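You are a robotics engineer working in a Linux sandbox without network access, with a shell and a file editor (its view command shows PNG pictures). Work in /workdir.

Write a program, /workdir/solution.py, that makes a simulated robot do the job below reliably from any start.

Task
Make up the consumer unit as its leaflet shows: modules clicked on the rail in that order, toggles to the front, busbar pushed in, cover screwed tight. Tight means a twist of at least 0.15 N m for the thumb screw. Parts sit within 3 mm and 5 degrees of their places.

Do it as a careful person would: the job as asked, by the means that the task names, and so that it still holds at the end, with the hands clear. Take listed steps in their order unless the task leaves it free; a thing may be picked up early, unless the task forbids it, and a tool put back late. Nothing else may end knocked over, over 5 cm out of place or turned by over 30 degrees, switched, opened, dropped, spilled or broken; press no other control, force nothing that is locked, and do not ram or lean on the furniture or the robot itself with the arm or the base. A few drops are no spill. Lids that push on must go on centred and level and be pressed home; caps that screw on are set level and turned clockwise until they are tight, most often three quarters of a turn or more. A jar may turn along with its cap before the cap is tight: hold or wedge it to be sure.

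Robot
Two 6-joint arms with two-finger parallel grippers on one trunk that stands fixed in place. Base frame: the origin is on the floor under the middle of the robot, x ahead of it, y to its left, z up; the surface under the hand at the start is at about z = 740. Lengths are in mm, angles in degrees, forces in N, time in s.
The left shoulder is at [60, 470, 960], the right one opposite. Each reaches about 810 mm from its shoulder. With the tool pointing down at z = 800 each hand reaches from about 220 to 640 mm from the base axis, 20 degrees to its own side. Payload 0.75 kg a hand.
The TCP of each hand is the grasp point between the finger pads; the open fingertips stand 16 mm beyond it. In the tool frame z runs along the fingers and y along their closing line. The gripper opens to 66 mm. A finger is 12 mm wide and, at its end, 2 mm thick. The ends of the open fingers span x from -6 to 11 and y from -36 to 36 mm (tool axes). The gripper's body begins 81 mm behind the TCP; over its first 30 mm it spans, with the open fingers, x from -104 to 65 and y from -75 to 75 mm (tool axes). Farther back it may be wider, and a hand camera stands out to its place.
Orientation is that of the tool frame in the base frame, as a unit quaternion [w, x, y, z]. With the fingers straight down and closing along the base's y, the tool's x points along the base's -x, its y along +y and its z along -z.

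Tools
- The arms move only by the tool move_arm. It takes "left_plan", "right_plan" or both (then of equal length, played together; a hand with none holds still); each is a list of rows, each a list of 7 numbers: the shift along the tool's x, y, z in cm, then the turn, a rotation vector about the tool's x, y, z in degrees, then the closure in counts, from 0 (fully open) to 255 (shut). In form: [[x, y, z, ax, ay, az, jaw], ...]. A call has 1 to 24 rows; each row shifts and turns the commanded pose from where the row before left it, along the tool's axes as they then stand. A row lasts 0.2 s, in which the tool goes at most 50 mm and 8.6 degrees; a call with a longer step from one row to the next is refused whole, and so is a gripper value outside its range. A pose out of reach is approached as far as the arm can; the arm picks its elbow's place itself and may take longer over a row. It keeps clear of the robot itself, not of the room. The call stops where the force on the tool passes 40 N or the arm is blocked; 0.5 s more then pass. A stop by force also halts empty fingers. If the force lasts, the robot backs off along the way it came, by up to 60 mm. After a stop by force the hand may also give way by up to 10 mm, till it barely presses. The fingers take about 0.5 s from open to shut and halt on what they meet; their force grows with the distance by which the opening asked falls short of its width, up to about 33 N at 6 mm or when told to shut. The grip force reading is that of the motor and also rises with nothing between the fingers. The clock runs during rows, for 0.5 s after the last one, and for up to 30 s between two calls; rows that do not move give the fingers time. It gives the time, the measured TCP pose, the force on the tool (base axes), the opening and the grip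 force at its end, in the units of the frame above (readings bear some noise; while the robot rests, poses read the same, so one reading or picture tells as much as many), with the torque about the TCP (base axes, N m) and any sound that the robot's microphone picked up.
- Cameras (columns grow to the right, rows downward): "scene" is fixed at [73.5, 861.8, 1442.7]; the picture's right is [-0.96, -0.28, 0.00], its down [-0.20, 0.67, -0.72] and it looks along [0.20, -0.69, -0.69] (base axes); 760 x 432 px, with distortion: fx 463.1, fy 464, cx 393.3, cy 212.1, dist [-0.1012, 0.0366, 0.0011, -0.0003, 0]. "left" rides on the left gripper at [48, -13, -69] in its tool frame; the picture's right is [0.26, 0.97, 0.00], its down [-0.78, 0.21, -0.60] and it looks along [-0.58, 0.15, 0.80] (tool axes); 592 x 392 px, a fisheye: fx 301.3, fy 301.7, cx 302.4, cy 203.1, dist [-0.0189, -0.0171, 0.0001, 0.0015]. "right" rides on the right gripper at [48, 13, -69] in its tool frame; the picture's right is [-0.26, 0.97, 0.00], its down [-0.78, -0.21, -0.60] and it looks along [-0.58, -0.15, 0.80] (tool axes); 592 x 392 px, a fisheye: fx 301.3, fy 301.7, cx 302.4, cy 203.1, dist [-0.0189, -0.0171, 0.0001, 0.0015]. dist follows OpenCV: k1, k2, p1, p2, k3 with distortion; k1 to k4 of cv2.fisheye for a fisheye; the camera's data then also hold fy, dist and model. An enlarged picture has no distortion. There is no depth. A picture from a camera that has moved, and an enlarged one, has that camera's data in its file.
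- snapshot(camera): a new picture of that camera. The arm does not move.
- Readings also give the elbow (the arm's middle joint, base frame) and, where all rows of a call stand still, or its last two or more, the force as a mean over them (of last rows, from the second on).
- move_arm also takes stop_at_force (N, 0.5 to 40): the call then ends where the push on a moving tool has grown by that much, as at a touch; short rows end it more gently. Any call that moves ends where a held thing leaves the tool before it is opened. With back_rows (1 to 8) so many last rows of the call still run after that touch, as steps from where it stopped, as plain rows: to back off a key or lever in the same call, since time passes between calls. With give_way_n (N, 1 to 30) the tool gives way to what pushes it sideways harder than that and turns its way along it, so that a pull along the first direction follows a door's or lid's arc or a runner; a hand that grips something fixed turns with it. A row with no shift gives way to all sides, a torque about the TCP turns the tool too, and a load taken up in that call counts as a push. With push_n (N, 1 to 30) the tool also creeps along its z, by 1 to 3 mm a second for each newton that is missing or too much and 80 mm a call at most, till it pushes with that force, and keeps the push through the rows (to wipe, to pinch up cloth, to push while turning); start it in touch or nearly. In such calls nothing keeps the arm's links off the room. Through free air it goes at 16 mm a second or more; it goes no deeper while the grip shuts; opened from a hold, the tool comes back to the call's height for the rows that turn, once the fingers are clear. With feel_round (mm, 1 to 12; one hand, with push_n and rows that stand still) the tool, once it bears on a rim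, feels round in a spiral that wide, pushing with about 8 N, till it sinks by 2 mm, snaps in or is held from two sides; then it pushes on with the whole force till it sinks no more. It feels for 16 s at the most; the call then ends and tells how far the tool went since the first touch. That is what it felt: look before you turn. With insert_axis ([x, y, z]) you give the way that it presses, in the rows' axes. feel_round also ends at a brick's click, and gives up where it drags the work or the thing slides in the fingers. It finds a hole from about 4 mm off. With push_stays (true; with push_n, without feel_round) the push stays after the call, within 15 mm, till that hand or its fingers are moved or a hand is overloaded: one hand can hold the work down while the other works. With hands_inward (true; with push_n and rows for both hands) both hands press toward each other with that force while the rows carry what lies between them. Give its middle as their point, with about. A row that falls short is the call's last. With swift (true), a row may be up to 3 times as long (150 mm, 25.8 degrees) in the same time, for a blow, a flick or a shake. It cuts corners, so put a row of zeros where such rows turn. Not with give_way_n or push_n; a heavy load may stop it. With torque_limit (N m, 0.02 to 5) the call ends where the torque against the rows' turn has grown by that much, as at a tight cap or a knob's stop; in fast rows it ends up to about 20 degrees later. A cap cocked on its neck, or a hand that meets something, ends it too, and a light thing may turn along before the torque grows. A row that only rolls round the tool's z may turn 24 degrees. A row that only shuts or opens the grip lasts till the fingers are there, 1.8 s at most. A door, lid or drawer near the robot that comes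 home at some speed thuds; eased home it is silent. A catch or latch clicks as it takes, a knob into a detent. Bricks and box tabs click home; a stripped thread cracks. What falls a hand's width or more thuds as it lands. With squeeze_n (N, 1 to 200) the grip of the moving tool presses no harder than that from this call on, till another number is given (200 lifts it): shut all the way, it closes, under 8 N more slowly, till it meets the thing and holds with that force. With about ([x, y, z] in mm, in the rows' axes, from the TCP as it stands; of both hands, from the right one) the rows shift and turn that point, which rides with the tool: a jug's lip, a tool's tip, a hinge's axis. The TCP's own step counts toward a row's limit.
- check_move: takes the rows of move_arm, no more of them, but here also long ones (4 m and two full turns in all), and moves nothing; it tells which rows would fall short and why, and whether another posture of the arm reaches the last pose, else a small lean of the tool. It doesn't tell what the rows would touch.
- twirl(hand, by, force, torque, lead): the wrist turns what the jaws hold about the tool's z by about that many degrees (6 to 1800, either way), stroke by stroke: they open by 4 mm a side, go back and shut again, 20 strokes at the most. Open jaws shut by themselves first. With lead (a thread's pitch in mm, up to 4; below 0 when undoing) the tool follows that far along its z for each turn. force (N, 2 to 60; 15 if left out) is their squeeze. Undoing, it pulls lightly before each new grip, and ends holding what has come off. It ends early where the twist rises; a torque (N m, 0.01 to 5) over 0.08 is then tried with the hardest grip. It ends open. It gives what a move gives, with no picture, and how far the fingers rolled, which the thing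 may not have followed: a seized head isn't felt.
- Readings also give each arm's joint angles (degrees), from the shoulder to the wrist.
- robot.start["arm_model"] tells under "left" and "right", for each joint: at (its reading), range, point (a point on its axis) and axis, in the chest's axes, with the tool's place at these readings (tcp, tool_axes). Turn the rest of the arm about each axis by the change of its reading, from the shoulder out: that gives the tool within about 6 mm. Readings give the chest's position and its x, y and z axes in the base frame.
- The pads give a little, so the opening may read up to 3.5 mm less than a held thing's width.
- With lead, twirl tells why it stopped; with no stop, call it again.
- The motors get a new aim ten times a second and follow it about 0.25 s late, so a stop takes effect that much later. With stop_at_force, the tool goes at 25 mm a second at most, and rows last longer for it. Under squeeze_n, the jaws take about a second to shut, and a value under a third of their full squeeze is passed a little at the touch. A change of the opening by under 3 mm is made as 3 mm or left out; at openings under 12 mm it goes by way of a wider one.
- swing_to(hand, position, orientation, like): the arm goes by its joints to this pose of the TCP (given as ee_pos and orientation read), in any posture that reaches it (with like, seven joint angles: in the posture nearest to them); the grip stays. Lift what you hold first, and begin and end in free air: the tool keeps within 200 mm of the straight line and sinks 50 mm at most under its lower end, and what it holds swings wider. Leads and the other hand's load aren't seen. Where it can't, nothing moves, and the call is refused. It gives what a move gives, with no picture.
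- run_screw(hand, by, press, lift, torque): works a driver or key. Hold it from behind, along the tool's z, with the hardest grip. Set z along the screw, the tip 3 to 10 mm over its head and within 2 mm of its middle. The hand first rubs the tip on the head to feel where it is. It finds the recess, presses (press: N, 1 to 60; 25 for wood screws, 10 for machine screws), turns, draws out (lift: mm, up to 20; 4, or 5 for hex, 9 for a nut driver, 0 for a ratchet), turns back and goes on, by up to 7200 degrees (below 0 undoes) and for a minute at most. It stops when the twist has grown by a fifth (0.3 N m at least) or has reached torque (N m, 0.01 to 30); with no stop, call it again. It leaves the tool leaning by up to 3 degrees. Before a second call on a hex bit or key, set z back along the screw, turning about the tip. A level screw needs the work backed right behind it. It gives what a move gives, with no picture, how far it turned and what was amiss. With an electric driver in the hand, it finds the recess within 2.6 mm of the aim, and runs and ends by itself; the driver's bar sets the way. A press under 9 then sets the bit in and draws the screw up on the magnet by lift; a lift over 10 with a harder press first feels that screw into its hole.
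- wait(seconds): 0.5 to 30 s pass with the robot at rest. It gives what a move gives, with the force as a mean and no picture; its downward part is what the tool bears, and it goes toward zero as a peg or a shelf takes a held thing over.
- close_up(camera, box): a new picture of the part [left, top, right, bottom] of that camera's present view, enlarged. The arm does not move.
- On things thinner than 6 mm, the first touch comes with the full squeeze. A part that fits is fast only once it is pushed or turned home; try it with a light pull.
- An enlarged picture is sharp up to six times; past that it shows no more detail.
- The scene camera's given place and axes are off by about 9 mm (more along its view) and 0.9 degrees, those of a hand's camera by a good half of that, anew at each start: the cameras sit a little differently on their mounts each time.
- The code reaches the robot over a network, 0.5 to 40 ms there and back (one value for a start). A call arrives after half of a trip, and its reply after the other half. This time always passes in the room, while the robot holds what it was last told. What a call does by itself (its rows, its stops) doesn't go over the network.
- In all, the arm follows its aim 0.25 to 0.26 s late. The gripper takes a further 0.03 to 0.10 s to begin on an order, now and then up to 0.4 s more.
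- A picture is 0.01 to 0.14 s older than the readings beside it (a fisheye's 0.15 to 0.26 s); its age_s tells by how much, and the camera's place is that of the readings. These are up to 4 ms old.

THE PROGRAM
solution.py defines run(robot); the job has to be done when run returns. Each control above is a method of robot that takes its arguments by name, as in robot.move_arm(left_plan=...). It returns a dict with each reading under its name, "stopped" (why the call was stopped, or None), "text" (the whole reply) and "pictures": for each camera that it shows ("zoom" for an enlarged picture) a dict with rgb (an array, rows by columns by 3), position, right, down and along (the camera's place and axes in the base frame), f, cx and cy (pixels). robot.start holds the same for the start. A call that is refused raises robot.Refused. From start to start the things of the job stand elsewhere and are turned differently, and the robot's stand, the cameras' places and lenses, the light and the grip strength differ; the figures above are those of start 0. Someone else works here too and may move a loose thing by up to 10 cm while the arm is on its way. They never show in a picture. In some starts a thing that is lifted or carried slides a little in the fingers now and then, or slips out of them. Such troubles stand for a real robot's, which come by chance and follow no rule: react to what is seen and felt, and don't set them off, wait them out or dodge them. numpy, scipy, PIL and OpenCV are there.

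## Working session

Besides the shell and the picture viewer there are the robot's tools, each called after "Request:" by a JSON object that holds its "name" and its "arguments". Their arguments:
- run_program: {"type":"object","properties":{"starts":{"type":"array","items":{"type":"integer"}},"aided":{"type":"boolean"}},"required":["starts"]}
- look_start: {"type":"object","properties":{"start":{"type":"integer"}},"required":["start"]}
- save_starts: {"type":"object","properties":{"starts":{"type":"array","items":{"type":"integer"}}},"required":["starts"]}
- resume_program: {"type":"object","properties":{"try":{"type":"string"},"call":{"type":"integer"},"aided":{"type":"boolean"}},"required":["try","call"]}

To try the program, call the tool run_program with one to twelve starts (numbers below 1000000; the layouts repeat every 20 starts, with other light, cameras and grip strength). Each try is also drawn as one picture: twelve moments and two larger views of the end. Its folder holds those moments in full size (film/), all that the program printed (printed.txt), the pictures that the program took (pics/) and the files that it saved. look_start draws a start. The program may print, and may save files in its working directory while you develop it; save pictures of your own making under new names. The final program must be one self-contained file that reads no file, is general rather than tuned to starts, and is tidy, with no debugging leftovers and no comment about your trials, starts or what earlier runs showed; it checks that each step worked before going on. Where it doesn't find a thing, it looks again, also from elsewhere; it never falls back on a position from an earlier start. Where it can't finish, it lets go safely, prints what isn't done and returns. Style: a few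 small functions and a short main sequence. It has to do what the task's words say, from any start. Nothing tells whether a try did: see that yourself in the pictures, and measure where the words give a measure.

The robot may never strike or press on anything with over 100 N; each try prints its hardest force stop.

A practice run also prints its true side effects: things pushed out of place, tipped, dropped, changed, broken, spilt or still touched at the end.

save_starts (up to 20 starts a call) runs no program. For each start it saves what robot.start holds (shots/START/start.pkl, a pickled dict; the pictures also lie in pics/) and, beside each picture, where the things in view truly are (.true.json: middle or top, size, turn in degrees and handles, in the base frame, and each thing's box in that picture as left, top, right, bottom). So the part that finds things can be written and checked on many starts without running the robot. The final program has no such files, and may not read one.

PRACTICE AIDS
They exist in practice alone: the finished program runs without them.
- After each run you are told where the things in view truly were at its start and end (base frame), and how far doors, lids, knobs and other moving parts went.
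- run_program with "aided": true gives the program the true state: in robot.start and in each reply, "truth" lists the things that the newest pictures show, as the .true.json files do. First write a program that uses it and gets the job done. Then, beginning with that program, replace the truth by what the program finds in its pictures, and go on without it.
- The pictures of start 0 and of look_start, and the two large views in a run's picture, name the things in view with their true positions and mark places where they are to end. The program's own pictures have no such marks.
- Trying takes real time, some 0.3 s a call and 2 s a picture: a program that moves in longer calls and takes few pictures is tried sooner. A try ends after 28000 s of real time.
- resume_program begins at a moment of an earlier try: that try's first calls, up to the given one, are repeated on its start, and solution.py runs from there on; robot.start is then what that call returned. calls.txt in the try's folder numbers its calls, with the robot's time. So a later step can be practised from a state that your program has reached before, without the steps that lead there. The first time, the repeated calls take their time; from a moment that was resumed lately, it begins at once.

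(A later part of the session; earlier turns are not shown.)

```bash
cd /workdir; cat src/job.py
```

```text
from bench import *


# ---------------------------------------------------------------- handling

WIDE = [110, 0, 490, 330]       # the part of a hand camera's view that shows the load and what is under it


class Seat:
    """A place for an arm's load, fixed to the unit or the board. Offsets are in the base's axes."""

    def __init__(self, bench, arm, base, place):
        self.bench, self.arm, self.base, self.place = bench, arm, base, place

    def tool(self, x=0.0, y=0.0, z=0.0):
        return self.base.pose @ shift(x, y, z) @ self.place @ inv(self.arm.grasp)

    def off(self):
        return gap(self.place, inv(self.base.pose) @ self.arm.pose @ self.arm.grasp)

    def look(self, spread=3):
        """Finds the load and the unit afresh."""
        arm, size = self.arm, self.arm.load.size
        view = arm.picture([0, 0, 592, 392] if size > 100 else WIDE)
        near = view if size > 30 else arm.look(apply(arm.pose @ arm.grasp, arm.load.corners))
        self.bench.check_load(arm, near, (1.5, 0.5, 1.5, 2 if size > 100 else 0.5, 1.5 if size > 30 else 3, 1))
        self.bench.refind(view, self.base, (spread, spread, 1.5, 0.3, 0.3, spread / 3))
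        dbg.log(' off', self.off())  # dev

    def approach(self, *offsets):
        """Brings the load over the seat and nearer, offset by offset, with a look at each."""
        self.arm.travel(self.tool(*offsets[0]), self.bench.level + CARRY)
        self.look(6)
        for offset in offsets[1:]:
            self.arm.go(self.tool(*offset), step=np.clip(offset[2] / 2, 3, 20))
            self.look()

    def bear(self, force, *offsets):
        """Takes the load through the offsets as far as it goes, bearing down with about that force. Gives its height."""
        self.arm.go(*[self.tool(*offset) for offset in offsets], step=2, force=[0, 0, -force])
        dbg.log(' bear', force, np.array(offsets[-1]), self.off(), self.arm.reading('wrist_force'), self.arm.sounds, self.arm.reply['t'])  # dev
        return self.off()[2]

    def press(self, force, x, y, slant=0.0):
        """Presses the load down where it is, toward an offset and with a slant toward the right."""
        self.arm.press(self.tool(x, y, self.off()[2]), self.base.pose[:3, :3] @ [slant, 0, -1] * force)
        dbg.log(' press', force, self.off(), self.arm.reading('wrist_force'), self.arm.sounds)  # dev

    def set_down(self):
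        """Lets the load down from just over the seat till it bears."""
        for z in 0, -3, -6, -9:
            if self.bear(3, (0, 0, z)) > z:
                return

    def holds(self):
        """Tries the load with a light pull."""
        self.arm.let_up()
        x, y, z = self.off()[:3]
        return self.bear(0, (x, y, z + 9)) < z + 6


def take(bench, arm, thing, grasp):
    """Looks at the thing afresh, grips it, lifts it and sees how it sits in the fingers."""
    bench.use(arm)
    floor, arm.span, arm.opening = bench.level + HOVER, grasp.span, grasp.opening
    thing.mishaps[arm.hand, grasp.pose.tobytes()] += 1
    arm.grip(grasp.opening, at_once=False)
    hover = arm.raised(backed_off(thing.pose @ grasp.pose, floor), floor)
    aside = arm.raised(hover @ shift(np.clip(apply(inv(grasp.pose), thing.corners)[:, 0].max() - 35, 0, 45)), floor)
    arm.travel(hover if np.isnan(arm.postures(aside)).any() else aside, floor + 10)
    tilt = 0.4 if np.abs(thing.pose[2, :3]).max() > 0.998 else 3
    bench.refind(arm.look(apply(thing.pose, thing.corners), 25), thing, (6, 6, 1 + tilt, tilt, tilt, 3 if thing.size > 30 else 6))
    T = thing.pose @ grasp.pose
    arm.go(arm.withdrawn(drawn_up(T, 30), floor), drawn_up(T, 22), step=20)
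    arm.go(drawn_up(T, 5), step=8)
    arm.settle(T, 1.3, 4)
    dbg.log('  settled', gap(T, arm.pose))  # dev
    arm.grip(0)
    if not -3.5 < arm.width - grasp.span < 2.5:
        raise Trouble(f'the fingers missed the {thing.name} part')
    miss = gap(np.eye(4), inv(T) @ arm.pose) * [1, 0, 1, 0, 1, 0]       # the pads centre and align what they grip
    arm.load, arm.grasp = thing, inv(grasp.pose @ nudge(np.eye(4), miss))
    arm.go(arm.raised(T, bench.level + CARRY), step=20)
    bench.check_load(arm, arm.look(apply(arm.pose @ arm.grasp, thing.corners)), (3, 0.7, 3, 4 if thing.size > 100 else 0.7, 3, 1))
    dbg.log('  grip vs plan', gap(grasp.pose, inv(arm.grasp)))  # dev
    thing.mishaps.clear()


def let_go(bench, arm, opening=None):
    """Lets up, opens the fingers and draws them up."""
    arm.let_up()
    if arm.load:
        arm.load.pose, arm.load = arm.pose @ arm.grasp, None
    arm.grip(opening or arm.opening)
    arm.go(arm.withdrawn(drawn_up(arm.pose, 30), bench.level + HOVER), step=20)


def put_down(bench, arm, places=None, costs=None):
    """Sets the load down at the best of the places that its present grasp allows."""
    thing, relief = arm.load, bench.relief(arm.load)
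    places, costs = free_places(thing, bench.board, relief) if places is None else (places, costs)
    costs = costs + grasp_costs(arm, thing, inv(arm.grasp), arm.opening, shift(z=3) @ places, relief)
    costs = costs + sum(6 * (norm(places[:, :3, 3] - point, axis=1) < 80) for point in bench.shunned)
    if np.isinf(costs.min(initial=np.inf)):
        raise Trouble(f'there is no room to put the {thing.name} part down')
    seat = Seat(bench, arm, bench.board, inv(bench.board.pose) @ places[costs.argmin()])
    dbg.log(' put down', dbg.pv(seat.place), costs.min())  # dev
    bench.shunned.append(places[costs.argmin(), :3, 3])
    arm.travel(seat.tool(z=16), bench.level + CARRY)
    arm.go(seat.tool(z=8), step=4)
    seat.set_down()
    let_go(bench, arm)
    bench.shunned.pop()
    thing.pose = rested(thing, thing.pose, bench.board)


def make_room(bench, thing, goal):
    """Moves away a loose neighbour that keeps the hands from a thing."""
    def helps(gone):
        return plan_grasp(bench.arms, thing, goal, bench.board, Relief(bench.board, [t for t in bench.things(thing) if t not in gone]))

    middle = apply(thing.pose, thing.middle)
    apart = {other: norm(apply(other.pose, other.shape.P) - middle, axis=1).min() for other in bench.things(thing)[1:]}
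    near = [other for other in apart if apart[other] < 170]
    for other in sorted(near if helps(near) else [], key=lambda other: (not helps([other]), apart[other])):
        plan = plan_grasp(bench.arms, other, None, bench.board, bench.relief(other))
        if plan:
            arm, grasp, (places, costs) = plan
            dbg.log('ROOM', other.name, arm.hand, dbg.pv(other.pose), 'tool z', (other.pose @ grasp.pose)[:3, 2], grasp[1:])  # dev
            take(bench, arm, other, grasp)
            return put_down(bench, arm, places, costs + (230 - norm(places[:, :3, 3] - middle, axis=1)).clip(0) / 5)
    raise Trouble(f'no way to grip the {thing.name} part was found')


def fetch(bench, name, place):
    """Gets a thing into the left hand, gripped so that it can go to a place in the unit; gives that seat."""
    left, thing = bench.left, bench.left.load or bench.pick(name)
    for _ in range(8):
        goal, relief = bench.unit.pose @ place, bench.relief(thing)
        if left.load:
            costs = grasp_costs(left, thing, inv(left.grasp), left.opening, goal @ thing.twins, relief, False)
            return Seat(bench, left, bench.unit, place @ thing.twins[costs.argmin()])
        plan, bench.last_grasp = plan_grasp(bench.arms, thing, goal, bench.board, relief), False
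        if not plan:
            make_room(bench, thing, goal)
            continue
        arm, grasp, onward = plan
        dbg.log('TAKE', thing.name, arm.hand, dbg.pv(thing.pose), 'tool z', (thing.pose @ grasp.pose)[:3, 2], grasp[1:], 't', bench.working.reply['t'])  # dev
        take(bench, arm, thing, grasp)
        if onward:
            put_down(bench, arm, *onward)
        bench.last_grasp = not onward
    raise Trouble(f'the {name} part could not be brought into the left hand')


# ---------------------------------------------------------------- the steps

MODULES = [('red', -81), ('black', -45), ('blue', -18), ('yellow', 0), ('blue', 18),
           ('green', 36), ('yellow', 54), ('green', 72), ('blank', 90)]
BUSBAR_X, BUSBAR_Y = 18, -33


def rub_in(seat, upper, lower):
    """Brings a module down a little behind its seat, clear of the ribs, at the upper and then at the lower sideways
    offset; draws it forward till its feet drop over the rail, and presses it till it clicks."""
    seat.arm.go(seat.tool(upper, 2.2, 25), step=3)
    seat.arm.go(seat.tool(upper, 2.2, 12), step=4)
    seat.look()
    if seat.bear(3, (lower, 2.2, 10), (lower, 2.2, 2)) < 9 and 'snap' not in seat.arm.sounds:
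        seat.bear(3, (lower - 1, -8, 2))
        seat.bear(3, (lower, 0, 2))
    for force in range(8, 25, 4):
        if seat.off()[2] < 9 and 'snap' not in seat.arm.sounds:
            seat.press(force, lower, 0, -0.15)


def click_on(bench, name, x):
    """Clicks a module on the rail, guided by its left neighbour or, for the first, by the rail's end stop."""
    seat = fetch(bench, name, shift(x, RAIL_Y, SEAT_Z))
    arm = seat.arm
    seat.approach((5, 0, 88), (4, 2, 28))
    arm.sounds = ''
    try:
        for aim in -1.5, -2.8, -0.5, -1.5:
            rub_in(seat, *((0.5, aim + 1) if x == MODULES[0][1] else (aim, aim)))
            if 'snap' in arm.sounds:
                break
            arm.go(seat.tool(*seat.off()[:2], 28), step=6)
            seat.look()
    except Trouble:
        if 'snap' not in arm.sounds:
            raise
    if 'snap' not in arm.sounds:
        raise Trouble(f'the {name} module did not click')
    bench.fitted(arm.load, seat.place)
    let_go(bench, arm)


def lay_busbar(bench, aside):
    """Lays the busbar on the ribs, with its teeth before the modules' terminals."""
    seat = fetch(bench, 'busbar', shift(BUSBAR_X + aside, -52, RIB_TOP))
    seat.approach((0, 0, 72), (0, 0, 34), (0, 0, 13))
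    for _ in range(5):
        seat.arm.settle(seat.tool(z=6), 0.8, 5)
        seat.bear(2, (0, 0, 0))
        seat.look()
        if (np.abs(seat.off()) < [1.5, 4, 5, 5, 3, 2]).all():
            return let_go(bench, seat.arm, 21)
        seat.arm.go(seat.tool(z=14), step=6)
    raise Trouble('the busbar would not lie straight')


def push_busbar(bench):
    """Lays the busbar on the ribs and pushes it in with the fingertips, working it sideways where its teeth catch."""
    arm, unit, bar, aside = bench.left, bench.unit, bench.pick('busbar'), 0.0

    def off():
        return gap(shift(BUSBAR_X, BUSBAR_Y, RIB_TOP), inv(unit.pose) @ bar.pose)

    def ready():
        return (np.abs(off() + [0, 12, 0, 0, 0, 0]) < [2 if off()[1] < -13 else 7, 16, 7, 10, 5, 5]).all()

    def tips(y, z=36, x=0.0):
        return unit.pose @ shift(BUSBAR_X + x, BUSBAR_Y + y - 7, z) @ down((0, 0, 0), -90, -15) @ shift(-7.35, 0, -16.4)

    def look():
        view = arm.picture(WIDE)
        bench.refind(view, unit, (3, 3, 1.5, 0.3, 0.3, 1))
        bench.refind(view, bar, (6, 6, 1, 1, 1, 2))
        dbg.log(' bar', off(), 'tip', apply(inv(unit.pose) @ arm.pose, [7.35, 0, 16.4]), arm.reading('wrist_force'))  # dev

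    def push(force, y, x=0.0):
        arm.go(tips(y, x=x), step=2, force=force * unit.pose[:3, 1])
        reached = gap(tips(0), arm.pose)[:3] @ unit.pose[:3, 1]
        bar.pose = unit.pose @ shift(BUSBAR_X + off()[0], BUSBAR_Y + np.clip(reached, off()[1], 0), RIB_TOP)
        look()

    for _ in range(4):
        if arm.load or not ready():
            lay_busbar(bench, aside)
        bench.use(arm)
        arm.grip(44, at_once=False)
        arm.travel(tips(-28, 70), bench.level + HOVER)
        look()
        if ready():
            break
        aside = np.clip(aside - 0.6 * off()[0], -2, 2)
    else:
        raise Trouble('the busbar lies askew')
    arm.go(tips(off()[1] - 8, 42), step=8)
    arm.settle(tips(off()[1] - 5), 1.5, 4)
    push(2, 0)
    for force, wag in (8, 0), (5, 9), (5, -9), (14, 0), (20, 0):
        if off()[1] < -6 or not wag:
            push(force, min(0, off()[1] + 3), wag - 2 * np.clip(off()[0], -3, 3))
        if off()[1] > -1.2:
            break
    home = (np.abs(off()[1:]) < [2, 3.5, 6, 4, 3]).all()
    arm.go(tips(min(0, off()[1]) - 12, 38), tips(-20, 90), step=10)
    if not home:
        raise Trouble('the busbar did not go in')
    bench.fitted(bar, shift(BUSBAR_X, BUSBAR_Y, RIB_TOP))


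def put_cover_on(bench):
    """Lowers the cover, held by one handle, over the modules' noses onto the unit's walls."""
    seat = fetch(bench, 'cover', shift(z=WALL_TOP))
    arm, thing = seat.arm, seat.arm.load
    seat.approach((0, 0, 85), (0, 0, 50), (0, 0, 32))
    for wag in 4, 6, 8, 4, 6, 8:
        arm.settle(seat.tool(z=24), 1.0, 4)
        seat.look()
        arm.settle(seat.tool(z=22), 1.0, 4)
        seat.bear(0, (0, 0, 12))
        for x, y in (0, -wag), (0, wag), (-wag, 0), (wag, 0):
            if seat.off()[2] > 14:
                seat.bear(0, (x, y, 12), (0, 0, 12))
        seat.bear(0, (0, 0, 6))
        seat.look()
        if seat.off()[2] < 11:
            break
        arm.go(seat.tool(*seat.off()[:2], 32), step=6)
        seat.look()
    else:
        raise Trouble('the cover would not go down')
    arm.settle(seat.tool(z=4), 1.0, 3)
    seat.bear(2, (0, 0, -2))
    let_go(bench, arm, 18)
    thing.pose = bench.unit.pose @ seat.place
    bench.refind(arm.picture([0, 0, 592, 392]), thing, (3, 3, 3, 1, 1, 1))
    off = gap(seat.place, inv(bench.unit.pose) @ thing.pose)
    dbg.log(' cover', off)  # dev
    if (np.abs(off) > [6, 6, 9, 4, 4, 3]).any():
        raise Trouble('the cover does not sit right')
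    bench.unit.shape, bench.unit.pose = bench.unit.shape.solids(), levelled(thing.pose, bench.level)
    bench.fitted(thing, seat.place)


def stand_screw(bench, x):
    """Stands a screw in the post at x, so that its thread catches."""
    seat = fetch(bench, 'screw', shift(x, POST_Y, POST_TOP - 3))
    arm, thing = seat.arm, seat.arm.load
    seat.approach((0, 0, 43), (0, 0, 21))
    for aim in np.array([(0, 0), (0, 0), (1, 1), (-1, -1), (1, -1), (-1, 1)]) * 1.2:
        arm.go(seat.tool(*aim, 15), step=4)
        seat.look()
        arm.settle(seat.tool(*aim, 11), 0.8, 5)
        dbg.log(' settled', seat.off())  # dev
        if seat.bear(2, (*aim, 0)) < 4.8:
            seat.press(8, *aim)
            if seat.holds():
                bench.loose.remove(thing)
                return let_go(bench, arm, 32)
        arm.go(seat.tool(*seat.off()[:2], 21), step=6)
    raise Trouble('the screw did not catch in its post')


def turn_screw(bench, x, strokes, till_tight):
    """Turns the screw in the post at x down, stroke by stroke, with a grip that slips before the thread would strip."""
    arm, unit, knob = bench.left, bench.unit, screw()
    knob.pose = unit.pose @ shift(x, POST_Y, POST_TOP - 5)
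    bearing = np.degrees(np.arctan2(*(knob.pose[:3, 3] - arm.chain.points[0])[1::-1]))

    def tool(yaw, z=COVER_TOP + WALL_TOP + 6.5):
        return down([*knob.pose[:2, 3], unit.pose[2, 3] + z], bearing + yaw) @ shift(z=-16.4)

    def look():
        bench.refind(arm.picture(WIDE), unit, (3, 3, 1.5, 0.3, 0.3, 1))
        knob.pose = unit.pose @ shift(x, POST_Y, POST_TOP - 5)
        bench.refind(arm.look(apply(knob.pose, knob.corners)), knob, (1, 1, 3, 1, 1, 1))
        dbg.log(' knob', dbg.pv(inv(unit.pose) @ knob.pose))  # dev
        return (inv(unit.pose) @ knob.pose)[2, 3]

    bench.use(arm)
    arm.opening = 34
    arm.grip(34, at_once=False)
    arm.travel(tool(0, 105), bench.level + HOVER + 10)
    look()
    arm.go(tool(0), step=8)
    for _ in range(strokes):
        arm.roll(arm.q[5] + arm.lead[5] - 105)
        arm.settle(tool(105), 1.8, 2)
        arm.let_up()
        arm.grip(0)
        if abs(arm.width - 22) > 3:
            raise Trouble('the fingers missed the screw')
        twist = arm.roll(205, torque_limit=0.2)
        dbg.log(' stroke %.3f' % twist, arm.q[5].round(), arm.width, arm.reply['stopped'], arm.sounds)  # dev
        if twist > 0.1 or arm.reply['stopped']:
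            twist = np.mean([arm.roll(8) for _ in range(5)][1:])
            dbg.log('  twist %.3f' % twist)  # dev
        arm.let_up()
        arm.grip(34)
        if twist > 0.19:
            break
    arm.go(tool(np.clip(arm.q[5], -105, 105), 105), step=15)
    if till_tight and (twist < 0.19 or look() > POST_TOP - 6.5):
        raise Trouble('the screw did not get tight')


# ---------------------------------------------------------------- the job

def recover(bench, afresh):
    """Draws the working hand back. A load is put down unless it can be kept for another try, and all
    things are found again where any is missing or a fresh start is called for."""
    arm = bench.working or bench.left
    arm.let_up()
    if arm.load and arm.width < arm.span - 5:
        arm.load.pose, arm.load.lost, arm.load = arm.pose @ arm.grasp, True, None
    if not arm.load:
        let_go(bench, arm)
    else:
        arm.go(arm.raised(shift(z=10) @ arm.pose, bench.level + CARRY), step=10)
        if bench.last_grasp and not bench.unit.lost and (not afresh or arm.load.stands):
            return
        put_down(bench, arm)
    if afresh or bench.missing():
        bench.survey()


def attempt(bench, step, *arguments):
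    """Does a step; after trouble, tidies up and tries it again."""
    for tries in range(7):
        try:
            if tries:
                recover(bench, afresh=tries % 2 == 0)
            return step(bench, *arguments)
        except (Trouble, bench.left.robot.Refused) as trouble:
            print(f'Trouble: {trouble}.')
            dbg.log('TROUBLE', trouble, bench.working.reply['t'])  # dev
    raise Trouble('there was too much trouble')


def clear_away(bench):
    """Puts down what is still held and takes both hands out of the way."""
    for arm, pose in (bench.right, bench.PARKED['right']), (bench.left, down((330, 60, 1060), 0)):
        try:
            if arm.load:
                put_down(bench, arm)
            arm.travel(pose, 880)
        except (Trouble, arm.robot.Refused) as trouble:
            print(f'Trouble: {trouble}.')


def plan_of_work():
    return [('find the parts', Bench.survey),
            *[(f'click the {name} module on', click_on, name, x) for name, x in MODULES],
            ('push the busbar in', push_busbar), ('put the cover on', put_cover_on),
            ('stand the right screw', stand_screw, POST_X), ('start the right screw', turn_screw, POST_X, 2, False),
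            ('stand the left screw', stand_screw, -POST_X), ('tighten the left screw', turn_screw, -POST_X, 18, True),
            ('tighten the right screw', turn_screw, POST_X, 18, True)]


def run(robot):
    bench = Bench(robot, [cover(), *(module(name) for name, _ in MODULES), busbar(), screw(), screw()])
    work = plan_of_work()
    try:
        while work:
            attempt(bench, *work[0][1:])
            work.pop(0)
    except Trouble:
        print('Not done:', '; '.join(what for what, *_ in work) + '.')
    clear_away(bench)
```

```bash
cd /workdir; cat src/bench.py
```

```text
from plan import *
import dbg  # dev


# ---------------------------------------------------------------- what is known of the bench

class Bench:
    """The two arms, and the things with the places where they were last seen."""
    PARKED = {'left': down((280, 520, 1050), 0), 'right': down((280, -380, 1050), 0)}
    SIGHTS = [(-300, 10), (-170, 50), (-20, 130), (120, 120), (200, 0), (270, 110), (340, -20), (420, 80)]     # from the unit

    def __init__(self, robot, loose):
        self.arms = self.left, self.right = Arm(robot, 'left'), Arm(robot, 'right')
        self.board, self.unit, self.loose = Thing('board', board_shape()), Thing('unit', unit_shape()), loose
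        self.level, self.working, self.calibrated, self.rng = TABLE + BOARD_HEIGHT, None, [], np.random.default_rng(0)
        self.last_grasp = False         # whether the left hand's load is gripped fit to go to its place
        self.shunned = []               # points where putting something down has failed

    def things(self, but=None):
        for arm in self.arms:
            if arm.load:
                arm.load.pose = arm.pose @ arm.grasp
        return [t for t in (self.unit, *self.loose) if t is not but and (t is self.unit or not t.lost)]

    def missing(self):
        return [t for t in (self.unit, *self.loose) if t.lost]

    def blockers(self, but):
        return [(t.shape, t.pose) for t in self.things(but)]

    def relief(self, but):
        return Relief(self.board, self.things(but))

    def pick(self, name):
        """The loose thing of that name; of two alike, the upright one or else the one farther back."""
        alike = [t for t in self.things() if t.name == name]
        if not alike:
            raise Trouble(f'no {name} part was found')
        return max(alike, key=lambda t: (t.pose[2, 2] > 0.9, t.pose[:3, 3] @ self.board.pose[:3, 1]))

    def fitted(self, thing, place):
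        """From now on the thing is part of the unit."""
        self.loose.remove(thing)
        self.unit.shape.join(thing.shape, place[:3, 3])

    def use(self, arm):
        """Gets the other arm out of this one's way, and calibrates this one the first time."""
        other = self.right if arm is self.left else self.left
        if self.working is not arm:
            other.travel(self.PARKED[other.hand], 880)
        self.working = arm
        if arm not in self.calibrated:
            self.calibrate(arm)
            self.calibrated.append(arm)

    def find_unit(self, arm):
        """Looks along the bench till the unit shows."""
        for y in 240, 120, 380, 0, 500, 240, -100:
            target = np.array([370, y, self.level])
            for view in overview(arm, target, self.rng):
                T, score = spot(view, self.unit, target)
                dbg.log('spot', y, '%.2f' % score, dbg.pv(T), dbg.keep('first', arm, view))  # dev
                if score > 0.8:
                    return levelled(T, self.level)
        raise Trouble('the unit was not found')

    def calibrate(self, arm):
        """Finds the camera's mount and the joints' offsets by looking at the fingers and the unit."""
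        unit, known = self.unit, bool(self.calibrated)
        for _ in range(3):
            if measure_fingers(arm) > 0.8:
                break
            arm.go(shift(z=15) @ arm.pose @ turn(z=40))
        for _ in range(3):
            unit.pose, seen, worst = unit.pose if known else self.find_unit(arm), [], np.inf
            for pose in varied_outlooks(arm, unit.pose[:3, 3], self.rng):
                arm.go(pose)
                view = arm.look(apply(unit.pose, unit.corners), 25 if len(seen) < 2 else 12)
                T, score = best_fit(view, unit.shape, unit.pose, (12, 12, 8, 2, 2, 3), tries=20)
                T, score = (T, score) if score > 0.82 else spot(view, unit, unit.pose[:3, 3])
                dbg.log('cal', arm.hand, arm.q.round(), 'score %.2f' % score, gap(unit.pose, T), dbg.keep('cal', arm, view))  # dev
                if score > 0.78:
                    seen.append((arm.q - arm.PLAY * arm.side, inv(arm.pose) @ T))
                    unit.pose, worst = solve_offsets(arm, seen, unit.pose, known)
            dbg.log('offsets', arm.offset, 'flange', gap(np.eye(4), arm.flange), 'worst %.1f' % worst, 'unit', dbg.pv(unit.pose))  # dev
            if len(seen) >= 4 and worst < 5:
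                self.level = unit.pose[2, 3]
                return
            known = False
        raise Trouble(f'the {arm.hand} arm could not be calibrated')

    def survey(self):
        """Finds all things afresh; while any is missing, looks again from elsewhere."""
        self.use(self.working or self.left)
        views = {arm: [] for arm in self.arms}
        for thing in self.unit, *self.loose:
            thing.lost = True
        for again in range(3):
            for arm in sorted(self.arms, key=lambda arm: arm is not self.working):
                targets = apply(self.unit.pose, np.c_[self.SIGHTS + again * self.rng.uniform(-40, 40, (8, 2)), np.zeros(8)])
                for target in targets[(targets[:, 1] > 40) == (arm is self.left)][::1 if arm is self.left else -1]:
                    self.use(arm)
                    arm.grip(66, at_once=False)
                    views[arm] += overview(arm, target, self.rng)
                    dbg.keep('s', arm, views[arm][-1])  # dev
            self.search([group for group in views.values() if group])
            if not self.missing():
                return

    def search(self, groups):
        """Places the missing things where the views show them at rest: in all views together, then in each arm's own.
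        What is still missing is sought as it may lie after a fall, round where it was. Doubtful fits come last."""
        area, views, fits = apply(self.unit.pose, box_corners((-540, -200, 0), (540, 230, 0)))[:, :2], sum(groups, []), []
        if self.board.pose is None:
            self.find_board(views, area)
        for group in [views] + groups * (len(groups) > 1):
            if self.missing():
                self.match(self.missing(), EdgeMaps(group, area.min(0), area.max(0), 2.0), False, fits, views)
        for thing in [t for t in self.missing() if t is not self.unit]:
            near = area if thing.pose is None else apply(thing.pose, thing.middle)[:2] + [[-110], [110]]
            self.match([thing], EdgeMaps(views, near.min(0), near.max(0), 2.0), True, fits, views)
        self.accept(fits, 0, views)

    def match(self, things, maps, tumbled, fits, views):
        """Adds fits of the things at their former poses and at the maps' best ones, first a few; accepts the good ones."""
        hunches, group = {}, [view for view, *_ in maps.views]
        for depth, least in (3, 0.8), (15, 0.72):
            for shape, thing in {thing.shape: thing for thing in things if thing.lost}.items():
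                alike = [t for t in things if t.lost and t.shape is shape]
                if shape not in hunches:
                    swept = [T for T in maps.sweep(thing, self.level, tumbled) if tumbled or thing is self.unit or not overlaps(thing, T, [self.unit])]
                    hunches[shape] = iter([t.pose for t in alike if t.pose is not None] + swept)
                for pose in islice((T for T in hunches[shape] if not self.taken(thing, T)), depth + len(alike)):
                    for T, score, seen in (confirm(group, thing, T, self.blockers(thing)) for T in lookalikes(thing, pose)):
                        if score > (0.8 if tumbled else 0.72):
                            fits.append((score - 0.08 * (T[2, 2] < 0.99), shape, T, seen))
                self.accept(fits, least, views)

    def accept(self, fits, least, views):
        """Places missing things by the fits that score over the least, best first."""
        for score, shape, T, seen in sorted((fit for fit in fits if fit[0] > least), key=lambda fit: -fit[0]):
            for thing in self.missing():
                if thing.shape is shape and not self.taken(thing, T) and voted_name(seen, thing, self.blockers(thing)) == thing.name:
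                    self.place(thing, T, views)
                    dbg.log('found', thing.name, least, '%.2f' % score, dbg.pv(thing.pose))  # dev
                    break

    def taken(self, thing, T):
        return overlaps(thing, T, [t for t in self.things(thing) if t is not self.unit])

    def place(self, thing, T, views):
        """Notes where a thing was found. The blank's two ends differ only by a hole; unless that shows, it faces as before."""
        if thing.name == 'blank':
            former = self.board.pose if thing.pose is None else thing.pose
            if hole_votes(views, thing, T, self.blockers(thing)) + 0.5 * T[:3, 1] @ former[:3, 1] < 0:
                T = T @ turn(z=180)
        in_unit = thing is not self.unit and overlaps(thing, T, [self.unit])
        thing.pose, thing.lost = T if in_unit else rested(thing, T, self.board), False

    def find_board(self, views, area):
        poses = EdgeMaps(views, area.min(0), area.max(0), 5.0).sweep(self.board, self.level)[:3]
        poses = [T for pose in poses for T in lookalikes(self.board, pose) if T[:3, 0] @ self.unit.pose[:3, 0] > 0.7]
        sights = [(view, self.board.shape) for view in views]
        fits = [fit(sights, T, leeway(T, (8, 8, 0.01, 0.01, 0.01, 1)), (12, 8, 5), self.blockers(None))
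                for T in (*poses, self.unit.pose @ shift(y=30))]
        dbg.log('board', [(round(s, 2), dbg.pv(inv(self.unit.pose) @ T)[[0, 1, 5]]) for T, s in fits])  # dev
        self.board.pose = max(fits, key=lambda r: r[1])[0]

    def refind(self, view, thing, spread):
        """Corrects a thing's pose by a picture."""
        others, spreads = self.blockers(thing), [spread, np.multiply(spread, (4, 4, 1, 1, 1, 3)), (7, 7, 3, 8, 8, 4)]
        T, spreads = (levelled(thing.pose, self.level), spreads[:2]) if thing is self.unit else (thing.pose, spreads)
        T, score = track(view, thing, T, spreads, None, others)
        dbg.log('  refind', thing.name, '%.2f' % score, gap(thing.pose, T), dbg.show(view, [(thing.shape, T)], thing.name, others))  # dev
        if score < 0.55 or norm(gap(thing.pose, T)[:3]) > 14 and name_of(view, thing, T, others) not in (thing.name, None):
            thing.lost = True
            raise Trouble(f'the {thing.name} part is not where it was')
        thing.pose, thing.lost = T, False

    def check_load(self, arm, view, spread):
        """Finds how the load sits in the fingers."""
        thing, spreads = arm.load, [spread, np.multiply(spread, (3, 1, 3, 2, 6, 2))]
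        T, score = track(view, thing, arm.pose @ arm.grasp, spreads, arm.pose @ shift(z=10), self.blockers(thing))
        dbg.log('  held', thing.name, '%.2f' % score, gap(arm.grasp, inv(arm.pose) @ T), 'w', arm.width, dbg.show(view, [(thing.shape, T)], 'held', self.blockers(thing)))  # dev
        if score < 0.45:
            raise Trouble(f'the {thing.name} part has slid in the fingers')
        arm.grasp = inv(arm.pose) @ T


def track(view, thing, T, spreads, frame, others):
    """The best fit near T within the first of the spreads or, while that is poor, within the next."""
    best = T, -1.0
    for i, spread in enumerate(spreads):
        if best[1] < 0.72:
            found = best_fit(view, thing.shape, T, spread, frame, 30 if i else 12, others)
            best = found if found[1] > best[1] + 0.05 else best
    return best
```

```bash
cd /workdir; cat src/arm.py src/plan.py
```

```text
from parts import *


# ---------------------------------------------------------------- the arms

class Trouble(Exception):
    """A step that did not work."""


class Chain:
    """The six turning joints of an arm, from the robot's arm model."""
    JOINTS = [0, 1, 3, 4, 5, 6]
    LOW, HIGH = np.array([[-120, -60, 22, -120, 8, -171], [120, 66, 170, 120, 122, 171]])
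    CRANK = 11.24           # degrees by which the upper arm is cranked at the elbow

    def __init__(self, start, hand):
        model = start['arm_model'][hand]
        chest = shift(*start['chest position'])
        chest[:3, :3] = np.transpose(start['chest axes'])
        self.home = np.array(model['at'])[self.JOINTS]
        self.points = apply(chest, np.array(model['point'])[self.JOINTS])
        self.axes = unit_vector(np.array(model['axis'])[self.JOINTS] @ chest[:3, :3].T)
        tool = shift(*model['tcp'])
        tool[:3, :3] = Rotation.from_matrix(np.transpose(model['tool_axes'])).as_matrix()
        self.tool = chest @ tool

    def forward(self, q):
        """The tool's pose, and its gap per degree of each joint."""
        T, points, axes = np.eye(4), [], []
        for point, axis, angle in zip(self.points, self.axes, q - self.home):
            points.append(apply(T, point))
            axes.append(T[:3, :3] @ axis)
            step = turn(*(axis * angle))
            step[:3, 3] = point - step[:3, :3] @ point
            T = T @ step
        T = T @ self.tool
        return T, np.c_[np.radians(np.cross(axes, T[:3, 3] - np.array(points))), axes].T

    def solve(self, T, q):
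        """Joint angles near q that put the tool at T, or None."""
        q, scale = np.array(q, float), np.array([1, 1, 1, 3, 3, 3])
        for _ in range(25):
            at, J = self.forward(q)
            miss, J = gap(at, T) * scale, J * scale[:, None]
            if norm(miss) < 0.01:
                return q
            step = np.linalg.solve(J.T @ J + 1e-3 * np.eye(6), J.T @ miss)
            q += step * min(1, 35 / np.abs(step).max())
        return None

    def postures(self, T):
        """The elbow-up joint angles for a stack of tool poses; NaN where there are none in range."""
        shoulder, elbow, wrist = self.points[[1, 2, 4]]
        upper, fore = norm(elbow - shoulder), norm(wrist - elbow)
        w = T[..., :3, 3] - norm(self.tool[:3, 3] - wrist) * T[..., :3, 2] - shoulder
        bearing = np.arctan2(w[..., 1], w[..., 0])
        bend = np.arccos(np.clip(((w ** 2).sum(-1) - upper ** 2 - fore ** 2) / (2 * upper * fore), -1, 1))
        lean = np.arccos(w[..., 2] / norm(w, axis=-1)) - np.arctan2(fore * np.sin(bend), upper + fore * np.cos(bend))
        M = Rotation.from_euler('yz', np.c_[np.ravel(lean + bend), np.ravel(bearing)]).inv().as_matrix()
        M = M.reshape(*bend.shape, 3, 3) @ T[..., :3, :3]
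        hand = self.axes[0, 2]
        q = np.degrees(np.stack([hand * bearing, lean, bend, hand * np.arctan2(M[..., 1, 2], M[..., 0, 2]),
                                 np.arccos(M[..., 2, 2].clip(-1, 1)), hand * np.arctan2(M[..., 2, 1], -M[..., 2, 0])], -1))
        q += [0, -self.CRANK, self.CRANK, 0, 0, 0]
        return np.where(((q > self.LOW) & (q < self.HIGH)).all(-1, keepdims=True), q, np.nan)


class Arm:
    """One arm with its hand and camera. Poses are true ones, as far as calibration tells."""
    PLAY = np.array([0.05, 0.08, 0.1, 0.05, 0.06, 0.05])      # degrees by which a link trails its motor
    STIFFNESS = np.array([2.5, 3.2, 8.8, 1.0, 2.4, 0.2])      # N m per degree

    def __init__(self, robot, hand):
        self.robot, self.hand = robot, hand
        self.chain = Chain(robot.start, hand)
        self.q, self.lead, self.side = self.chain.home.copy(), np.zeros(6), np.zeros(6)
        self.offset, self.flange = np.zeros(6), np.eye(4)
        self.read_mount = inv(self.chain.tool) @ camera_pose(robot.start['pictures'][hand])
        self.mount = self.read_mount
        self.jaw, self.reply, self.sounds = 0, robot.start, ''
        self.load, self.grasp = None, None       # the thing held, and its pose in the tool's frame
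        self.span, self.opening = 0, 66          # its width, and an opening that lets go of it

    def reading(self, name):
        return self.reply[f'{self.hand}_{name}']

    @property
    def width(self):
        return self.reading('grip_width')

    @property
    def pose(self):
        return self.pose_at(self.q - self.PLAY * self.side)

    def pose_at(self, q):
        return self.chain.forward(q + self.offset)[0] @ self.flange

    def postures(self, T):
        return self.chain.postures(T @ inv(self.flange)) - self.offset

    def joints_for(self, T, near=None):
        q = self.postures(T) if near is None else near
        q = None if np.isnan(q[0]) else self.chain.solve(T @ inv(self.flange), q + self.offset)
        return None if q is None else q - self.offset

    def call(self, tool, **arguments):
        """Runs one of the robot's tools and notes where the joints have got to."""
        self.reply = getattr(self.robot, tool)(**arguments)
        self.sounds += self.reply.get('heard') or ''
        T, (w, *v) = shift(*self.reading('ee_pos')), self.reading('orientation')
        T[:3, :3] = Rotation.from_quat([*v, w]).as_matrix()
        before, self.q = self.q, self.chain.solve(T, np.array(self.reading('joint angles'))[Chain.JOINTS])
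        self.side = np.clip(self.side + (self.q - before) / self.PLAY, -1, 1)
        self.lead = self.lead - (self.q - before)

    def command(self, joints):
        """Commands a run of joint angles as rows of move_arm."""
        rows, at = [], self.chain.forward(self.q + self.lead)[0]
        for q in joints:
            goal = self.chain.forward(q)[0]
            step = gap(at, goal)
            for left in range(int(max(norm(step[:3]) / 48, norm(step[3:]) / 8.3)) + 1, 0, -1):
                then = nudge(at, gap(at, goal) / left)
                rows.append([*map(float, (inv(at) @ then)[:3, 3] / 10), *map(float, rotvec(inv(at) @ then)), self.jaw])
                at = then
        self.lead = joints[-1] - self.q
        for first in range(0, len(rows), 24):
            self.call('move_arm', **{self.hand + '_plan': rows[first:first + 24]})
            if self.reply['stopped']:
                self.lead = np.zeros(6)
                raise Trouble(f'the {self.hand} arm was stopped: {self.reply["stopped"]}')

    def band(self, q):
        """The least and the most by which a command can lead a joint that friction still holds."""
        reach = norm(self.chain.forward(q)[0][:2, 3] - self.chain.points[0, :2])
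        friction = np.array([0.06, 0.25 + 0.0017 * reach, 0.22, 0.06, 0.06, 0.06])
        sag = np.array([0, 0.6 - 0.003 * reach, 0, 0, 0, 0])
        return sag - friction, sag + friction

    def strain(self, q, force):
        """The degrees by which each command has to lead for the tool to press with the force."""
        return np.asarray(force) @ self.chain.forward(q)[1][:3] / np.radians(1000) / self.STIFFNESS

    def press(self, T, force):
        """Presses with a force on what holds the tool at or near T."""
        q = self.joints_for(T, self.q)
        aim, (low, high) = q + self.strain(q, force), self.band(q)
        self.command(np.linspace(self.q + self.lead, aim + np.where(aim > self.q, high, low), 4)[[1, 2, 3, 3]])

    def let_up(self):
        """Stops bearing on what the tool touches."""
        self.command([self.q + np.mean(self.band(self.q), 0)] * 2)

    def follow(self, joints, force=None):
        """Takes the links through a run of joint angles, leading each joint by its friction and by the force
        with which the tool is to bear on something. Through free air, it learns from what the joints fall short."""
        at, aim, way, commands, before = self.q - self.PLAY * self.side, self.q + self.lead, np.zeros(6), [], self.q
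        strain = 0 if force is None else self.strain(joints[-1], force)
        for q in *joints, joints[-1]:
            low, high = self.band(q) + q + strain + np.outer([-1, 1], self.PLAY)
            step = np.sign(q - at) * (np.abs(q - at) > 0.04)
            aim = np.select([step > 0, step < 0], [high, low], np.clip(aim, low, high))
            at, way = np.where(step, q, at), np.where(step, step, way)
            commands.append(aim)
        self.command(commands)
        if force is None:
            low, high = self.band(self.q)
            moved = (way != 0) & (np.abs(self.q - before) > 0.04)
            self.lead = np.clip(self.lead + 0.55 * moved * (np.where(way > 0, high, low) - self.lead), low, high)

    def raised(self, T, floor):
        """T, lifted if need be so that the hand and its load are above the floor."""
        points = hand_points(66) if self.load is None else np.r_[hand_points(66), apply(self.grasp, self.load.corners)]
        return shift(z=max(0, floor - apply(T, points)[:, 2].min())) @ T

    def withdrawn(self, T, floor):
        """T, drawn up along the fingers' flats till the hand is above the floor."""
        return drawn_up(T, (self.raised(T, floor) - T)[2, 3])

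    def route(self, poses, step, floor):
        """Joint angles along straight lines through the poses, eased at both ends of each. All
        but the first and the last line keep above the floor."""
        q, at, joints = self.q, self.pose, []
        for i, T in enumerate(poses):
            if i < len(poses) - 1 and norm(gap(at, T)) < 0.5:
                continue
            goal = self.joints_for(T)
            if goal is None:
                raise Trouble(f'a place is out of the {self.hand} arm\'s reach')
            start, turns = q, np.abs(goal - q).max() * (norm(gap(at, T)[3:]) > 8)
            n = int(max(norm(T[:3, 3] - at[:3, 3]) / step, turns / 6.5)) + 1
            n += min(n - 1, 2)
            pace = np.cumsum(np.minimum(np.minimum(np.arange(1, n + 1), np.arange(n, 0, -1)), 3.0))
            for share in pace / pace[-1]:
                then = nudge(at, gap(at, T) * share)
                if turns:
                    then[:3, :3] = self.pose_at(start + (goal - start) * share)[:3, :3]
                q = self.joints_for(self.raised(then, floor) if 0 < i < len(poses) - 1 else then, q)
                if q is None:
                    raise Trouble(f'the way is out of the {self.hand} arm\'s reach')
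                joints.append(q)
            at = T
        return joints

    def go(self, *poses, step=35, floor=0, force=None):
        self.follow(self.route(poses, step, floor), force)

    def travel(self, T, floor):
        """Goes up, across above the floor, and down to T."""
        self.go(self.raised(self.pose, floor), self.raised(T, floor), T, floor=floor)

    def settle(self, T, within=0.6, tries=4):
        """Corrects the pose till the tool is that near to T."""
        for _ in range(tries):
            if norm(gap(self.pose, T) * [1, 1, 0.5, 1, 1, 0.7]) < within:
                break
            self.go(T)

    def grip(self, width, at_once=True):
        """Sets the opening, now or with the next move; 0 shuts the fingers on what is between them."""
        self.jaw = int(np.interp(width, [0, 21.9, 42.9, 65.9], [255, 170, 90, 0]))
        if at_once:
            self.command([self.q + self.lead] * 3)

    def roll(self, degrees, **options):
        """Turns the last joint alone, clockwise as seen along the fingers. Gives the twist at the end."""
        n = int(abs(degrees) / 24) + 1
        rows = [[0, 0, 0, 0, 0, float(degrees) / n, self.jaw]] * n + [[0, 0, 0, 0, 0, 0, self.jaw]] * 2
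        self.lead[5] += degrees * (self.chain.axes[5] @ self.chain.tool[:3, 2])
        self.call('move_arm', **{self.hand + '_plan': rows}, **options)
        if self.reply['stopped']:
            self.lead = np.zeros(6)
        return -self.pose[:3, 2] @ self.reading('ft_torque')

    def picture(self, box):
        reply = self.robot.close_up(camera=self.hand, box=box)
        self.sounds += reply.get('heard') or ''
        pic = reply['pictures']['zoom']
        self.q = self.chain.solve(camera_pose(pic) @ inv(self.read_mount), self.q)
        return View(pic, self.pose @ self.mount, [(finger_blocker(self.width), self.pose)])

    def look(self, points, margin=15):
        """A picture of the part of the camera's view that holds the points."""
        P = apply(inv(self.pose @ self.mount), points)
        r = np.hypot(P[:, :1], P[:, 1:2]) + 1e-6
        uv = np.clip(P[:, :2] / r * np.arctan2(r, P[:, 2:]) * 300 + [302, 203], [70, 0], [530, 392])
        low, high = uv.min(0) - margin, uv.max(0) + margin
        half = np.maximum(high - low, 0.8 * (high - low).max().clip(220)) / 2
        middle = np.clip((low + high) / 2, half, [592, 392] - half)
        return self.picture([int(v) for v in np.clip([*(middle - half), *(middle + half)], 0, [592, 392] * 2)])


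def drawn_up(T, height):
    """The tool's pose after a rise that keeps the fingers' flats in their planes."""
    way = [0, 0, 1] - T[2, 1] * T[:3, 1]
    return shift(*way / max(way[2], 0.3) * height) @ T


def camera_pose(pic):
    T = shift(*pic['position'])
    T[:3, :3] = Rotation.from_matrix(np.c_[pic['right'], pic['down'], pic['along']]).as_matrix()
    return T
from detect import *


# ---------------------------------------------------------------- planning grasps and regrasps

CARRY, HOVER, REGRASP = 102, 90, 10         # heights over the board for loads and fingertips; the cost of a regrasp


class Relief:
    """The heights of all that stands on the bench, widened by a margin."""
    CELL, ORIGIN = 2.0, np.array([0, -800])

    def __init__(self, board, things):
        self.level = board.pose[2, 3]
        xy = np.stack(np.meshgrid(np.arange(450), np.arange(900)), -1) * self.CELL + self.ORIGIN
        behind = (xy - board.pose[:2, 3]) @ board.pose[:2, 1] - 185
        self.heights = np.float32(self.level - BOARD_HEIGHT + 1.4 * behind.clip(0))      # the table and the leaflet
        self.heights[xy[..., 0] < 172] = self.level + 90                                # the robot's stand
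        for thing in board, *things:
            for low, high in *thing.shape.boxes, thing.corners[[0, -1]] * [1, 1, 0.05]:
                P, mask = apply(thing.pose, box_corners(low, high)), np.zeros(self.heights.shape, np.uint8)
                cv2.fillConvexPoly(mask, cv2.convexHull(np.int32(np.round((P[:, :2] - self.ORIGIN) / self.CELL))), 1)
                np.maximum(self.heights, P[:, 2].max(), out=self.heights, where=mask > 0)
        self.maps = np.array([cv2.dilate(self.heights, np.ones((n, n))) for n in (3, 9)])

    def under(self, P, wide=False):
        ij = np.int32((P[..., :2] - self.ORIGIN) / self.CELL + 0.5).clip(0, np.array(self.heights.shape[::-1]) - 1)
        return self.maps[np.int8(wide), ij[..., 1], ij[..., 0]]


def backed_off(T, floor):
    """Tool poses drawn back along the fingers till their tips are above the floor."""
    T, fall = T.copy(), np.maximum(-T[..., 2, 2], 0.6)
    T[..., :3, 3] -= T[..., :3, 2] * np.maximum((floor - T[..., 2, 3]) / fall + 16.4, 30)[..., None]
    return T


def grasp_costs(arm, thing, G, opening, poses, relief, fingers=True):
    """How awkward the grasp G is with the thing at each of the poses; infinite where it can't be made.
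    Without fingers, only the rest of the hand has to keep clear."""
    T, cost = poses @ G, np.full(len(poses), np.inf)
    which = np.flatnonzero(T[:, 2, 2] < -0.35)
    lifted = T[which]
    lifted[:, 2, 3] += relief.level + CARRY - apply(poses[which], thing.corners)[..., 2].min(1)
    q = np.array([arm.postures(P) for P in (T[which], lifted, backed_off(T[which], relief.level + HOVER))])
    q, which = q[:, np.isfinite(q).all((0, 2))], which[np.isfinite(q).all((0, 2))]
    points = hand_points(opening)[fingers | (hand_points(opening)[:, 2] < -30)]
    P, need = apply(T[which], points), np.interp(points[:, 2], [-81, 0], [10, 1.5])
    strain = np.maximum.reduce([36 - q[..., 2], 25 - q[..., 4], np.abs(q[..., 3]) - 70, np.abs(q[..., 5]) - 155, 0 * q[..., 0]])
    awkward = strain.max(0) / 5 + np.abs(q[0, :, 3::2]).sum(1) / 500 + 1.5 * (P[..., 2] - relief.under(P, wide=True) < need).any(1)
    awkward += 40 * (T[which, 2, 2] + 0.56).clip(0)
    cost[which] = np.where((P[..., 2] - relief.under(P, points[:, 2] < -60) < need).any(1), np.inf, awkward)
    return cost


def free_places(thing, board, relief):
    """Poses in which the thing can be put down on the board or just beside it, and how cramped each is."""
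    grid = np.array([board.pose @ shift(x, y) for x in range(-400, 521, 20) for y in range(-133, 140, 10)])
    grid[:, 2, 3] = relief.under(grid[:, :3, 3])
    grid = grid[grid[:, 2, 3] < relief.level + 1]
    places, costs = [], []
    for rest, cost in [*zip(thing.rests, (0, 2, 2)), *((stand, 60) for stand in thing.stands)]:
        low, high = apply(rest, thing.corners).min(0), apply(rest, thing.corners).max(0)
        middle, half = (low + high) / 2 * [1, 1, 0], (high - low) / 2 + 3
        foot = np.array(list(product(*(np.linspace(-h, h, int(h / 6) + 2) for h in half[:2]), [0])))
        for yaw in range(0, 360, 30):
            P = apply(grid @ turn(z=yaw), foot)
            flat = (np.abs(relief.under(P) - P[..., 2]) < 1).all(1)
            P = P[flat]
            places.append(grid[flat] @ turn(z=yaw) @ shift(*-middle) @ rest)
            costs.append(1.5 * (relief.under(P, wide=True) > P[..., 2] + 1).any(1) + 2 * (P[:, 0, 2] < relief.level - 1) + cost)
    return np.concatenate(places), np.concatenate(costs)


def plan_grasp(arms, thing, goal, board, relief):
    """The best next grasp toward having the thing in the first arm's hand, fit to go to the goal; with no
    goal, toward having it elsewhere. Gives the arm, the grasp and, unless that is the last one, places to
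    put it down with their costs. Gives None where there is no way."""
    ways = list(product(arms, thing.grasps))

    def costs(poses):
        return np.array([grasp_costs(arm, thing, g.pose, g.opening, poses, relief) + g.cost for arm, g in ways])

    def last_cost(arm, g):
        if arm is not arms[0] or not g.final:
            return np.inf
        return 0 if goal is None else grasp_costs(arm, thing, g.pose, g.opening, goal @ thing.twins, relief, False).min()

    now, last = costs(thing.pose @ thing.twins), np.array([last_cost(*way) for way in ways])
    here = now.min(1) + [4 * thing.mishaps[arm.hand, g.pose.tobytes()] for arm, g in ways]
    onward = np.full(len(ways), np.inf)
    direct = onward if goal is None else last
    if REGRASP < (here + direct).min() and here.min() < np.inf:
        places, cramp = free_places(thing, board, relief)
        there = costs(places)
        for _ in range(3):
            worth = (there + np.minimum(last, onward)[:, None]).min(0) + cramp + REGRASP
            onward = (there + worth).min(1, initial=np.inf)
    total = here + np.minimum(direct, onward)
    best = total.argmin()
    if np.isinf(total[best]):
        return None
    thing.pose = thing.pose @ thing.twins[now[best].argmin()]
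    return *ways[best], None if direct[best] <= onward[best] else (places, worth)
```

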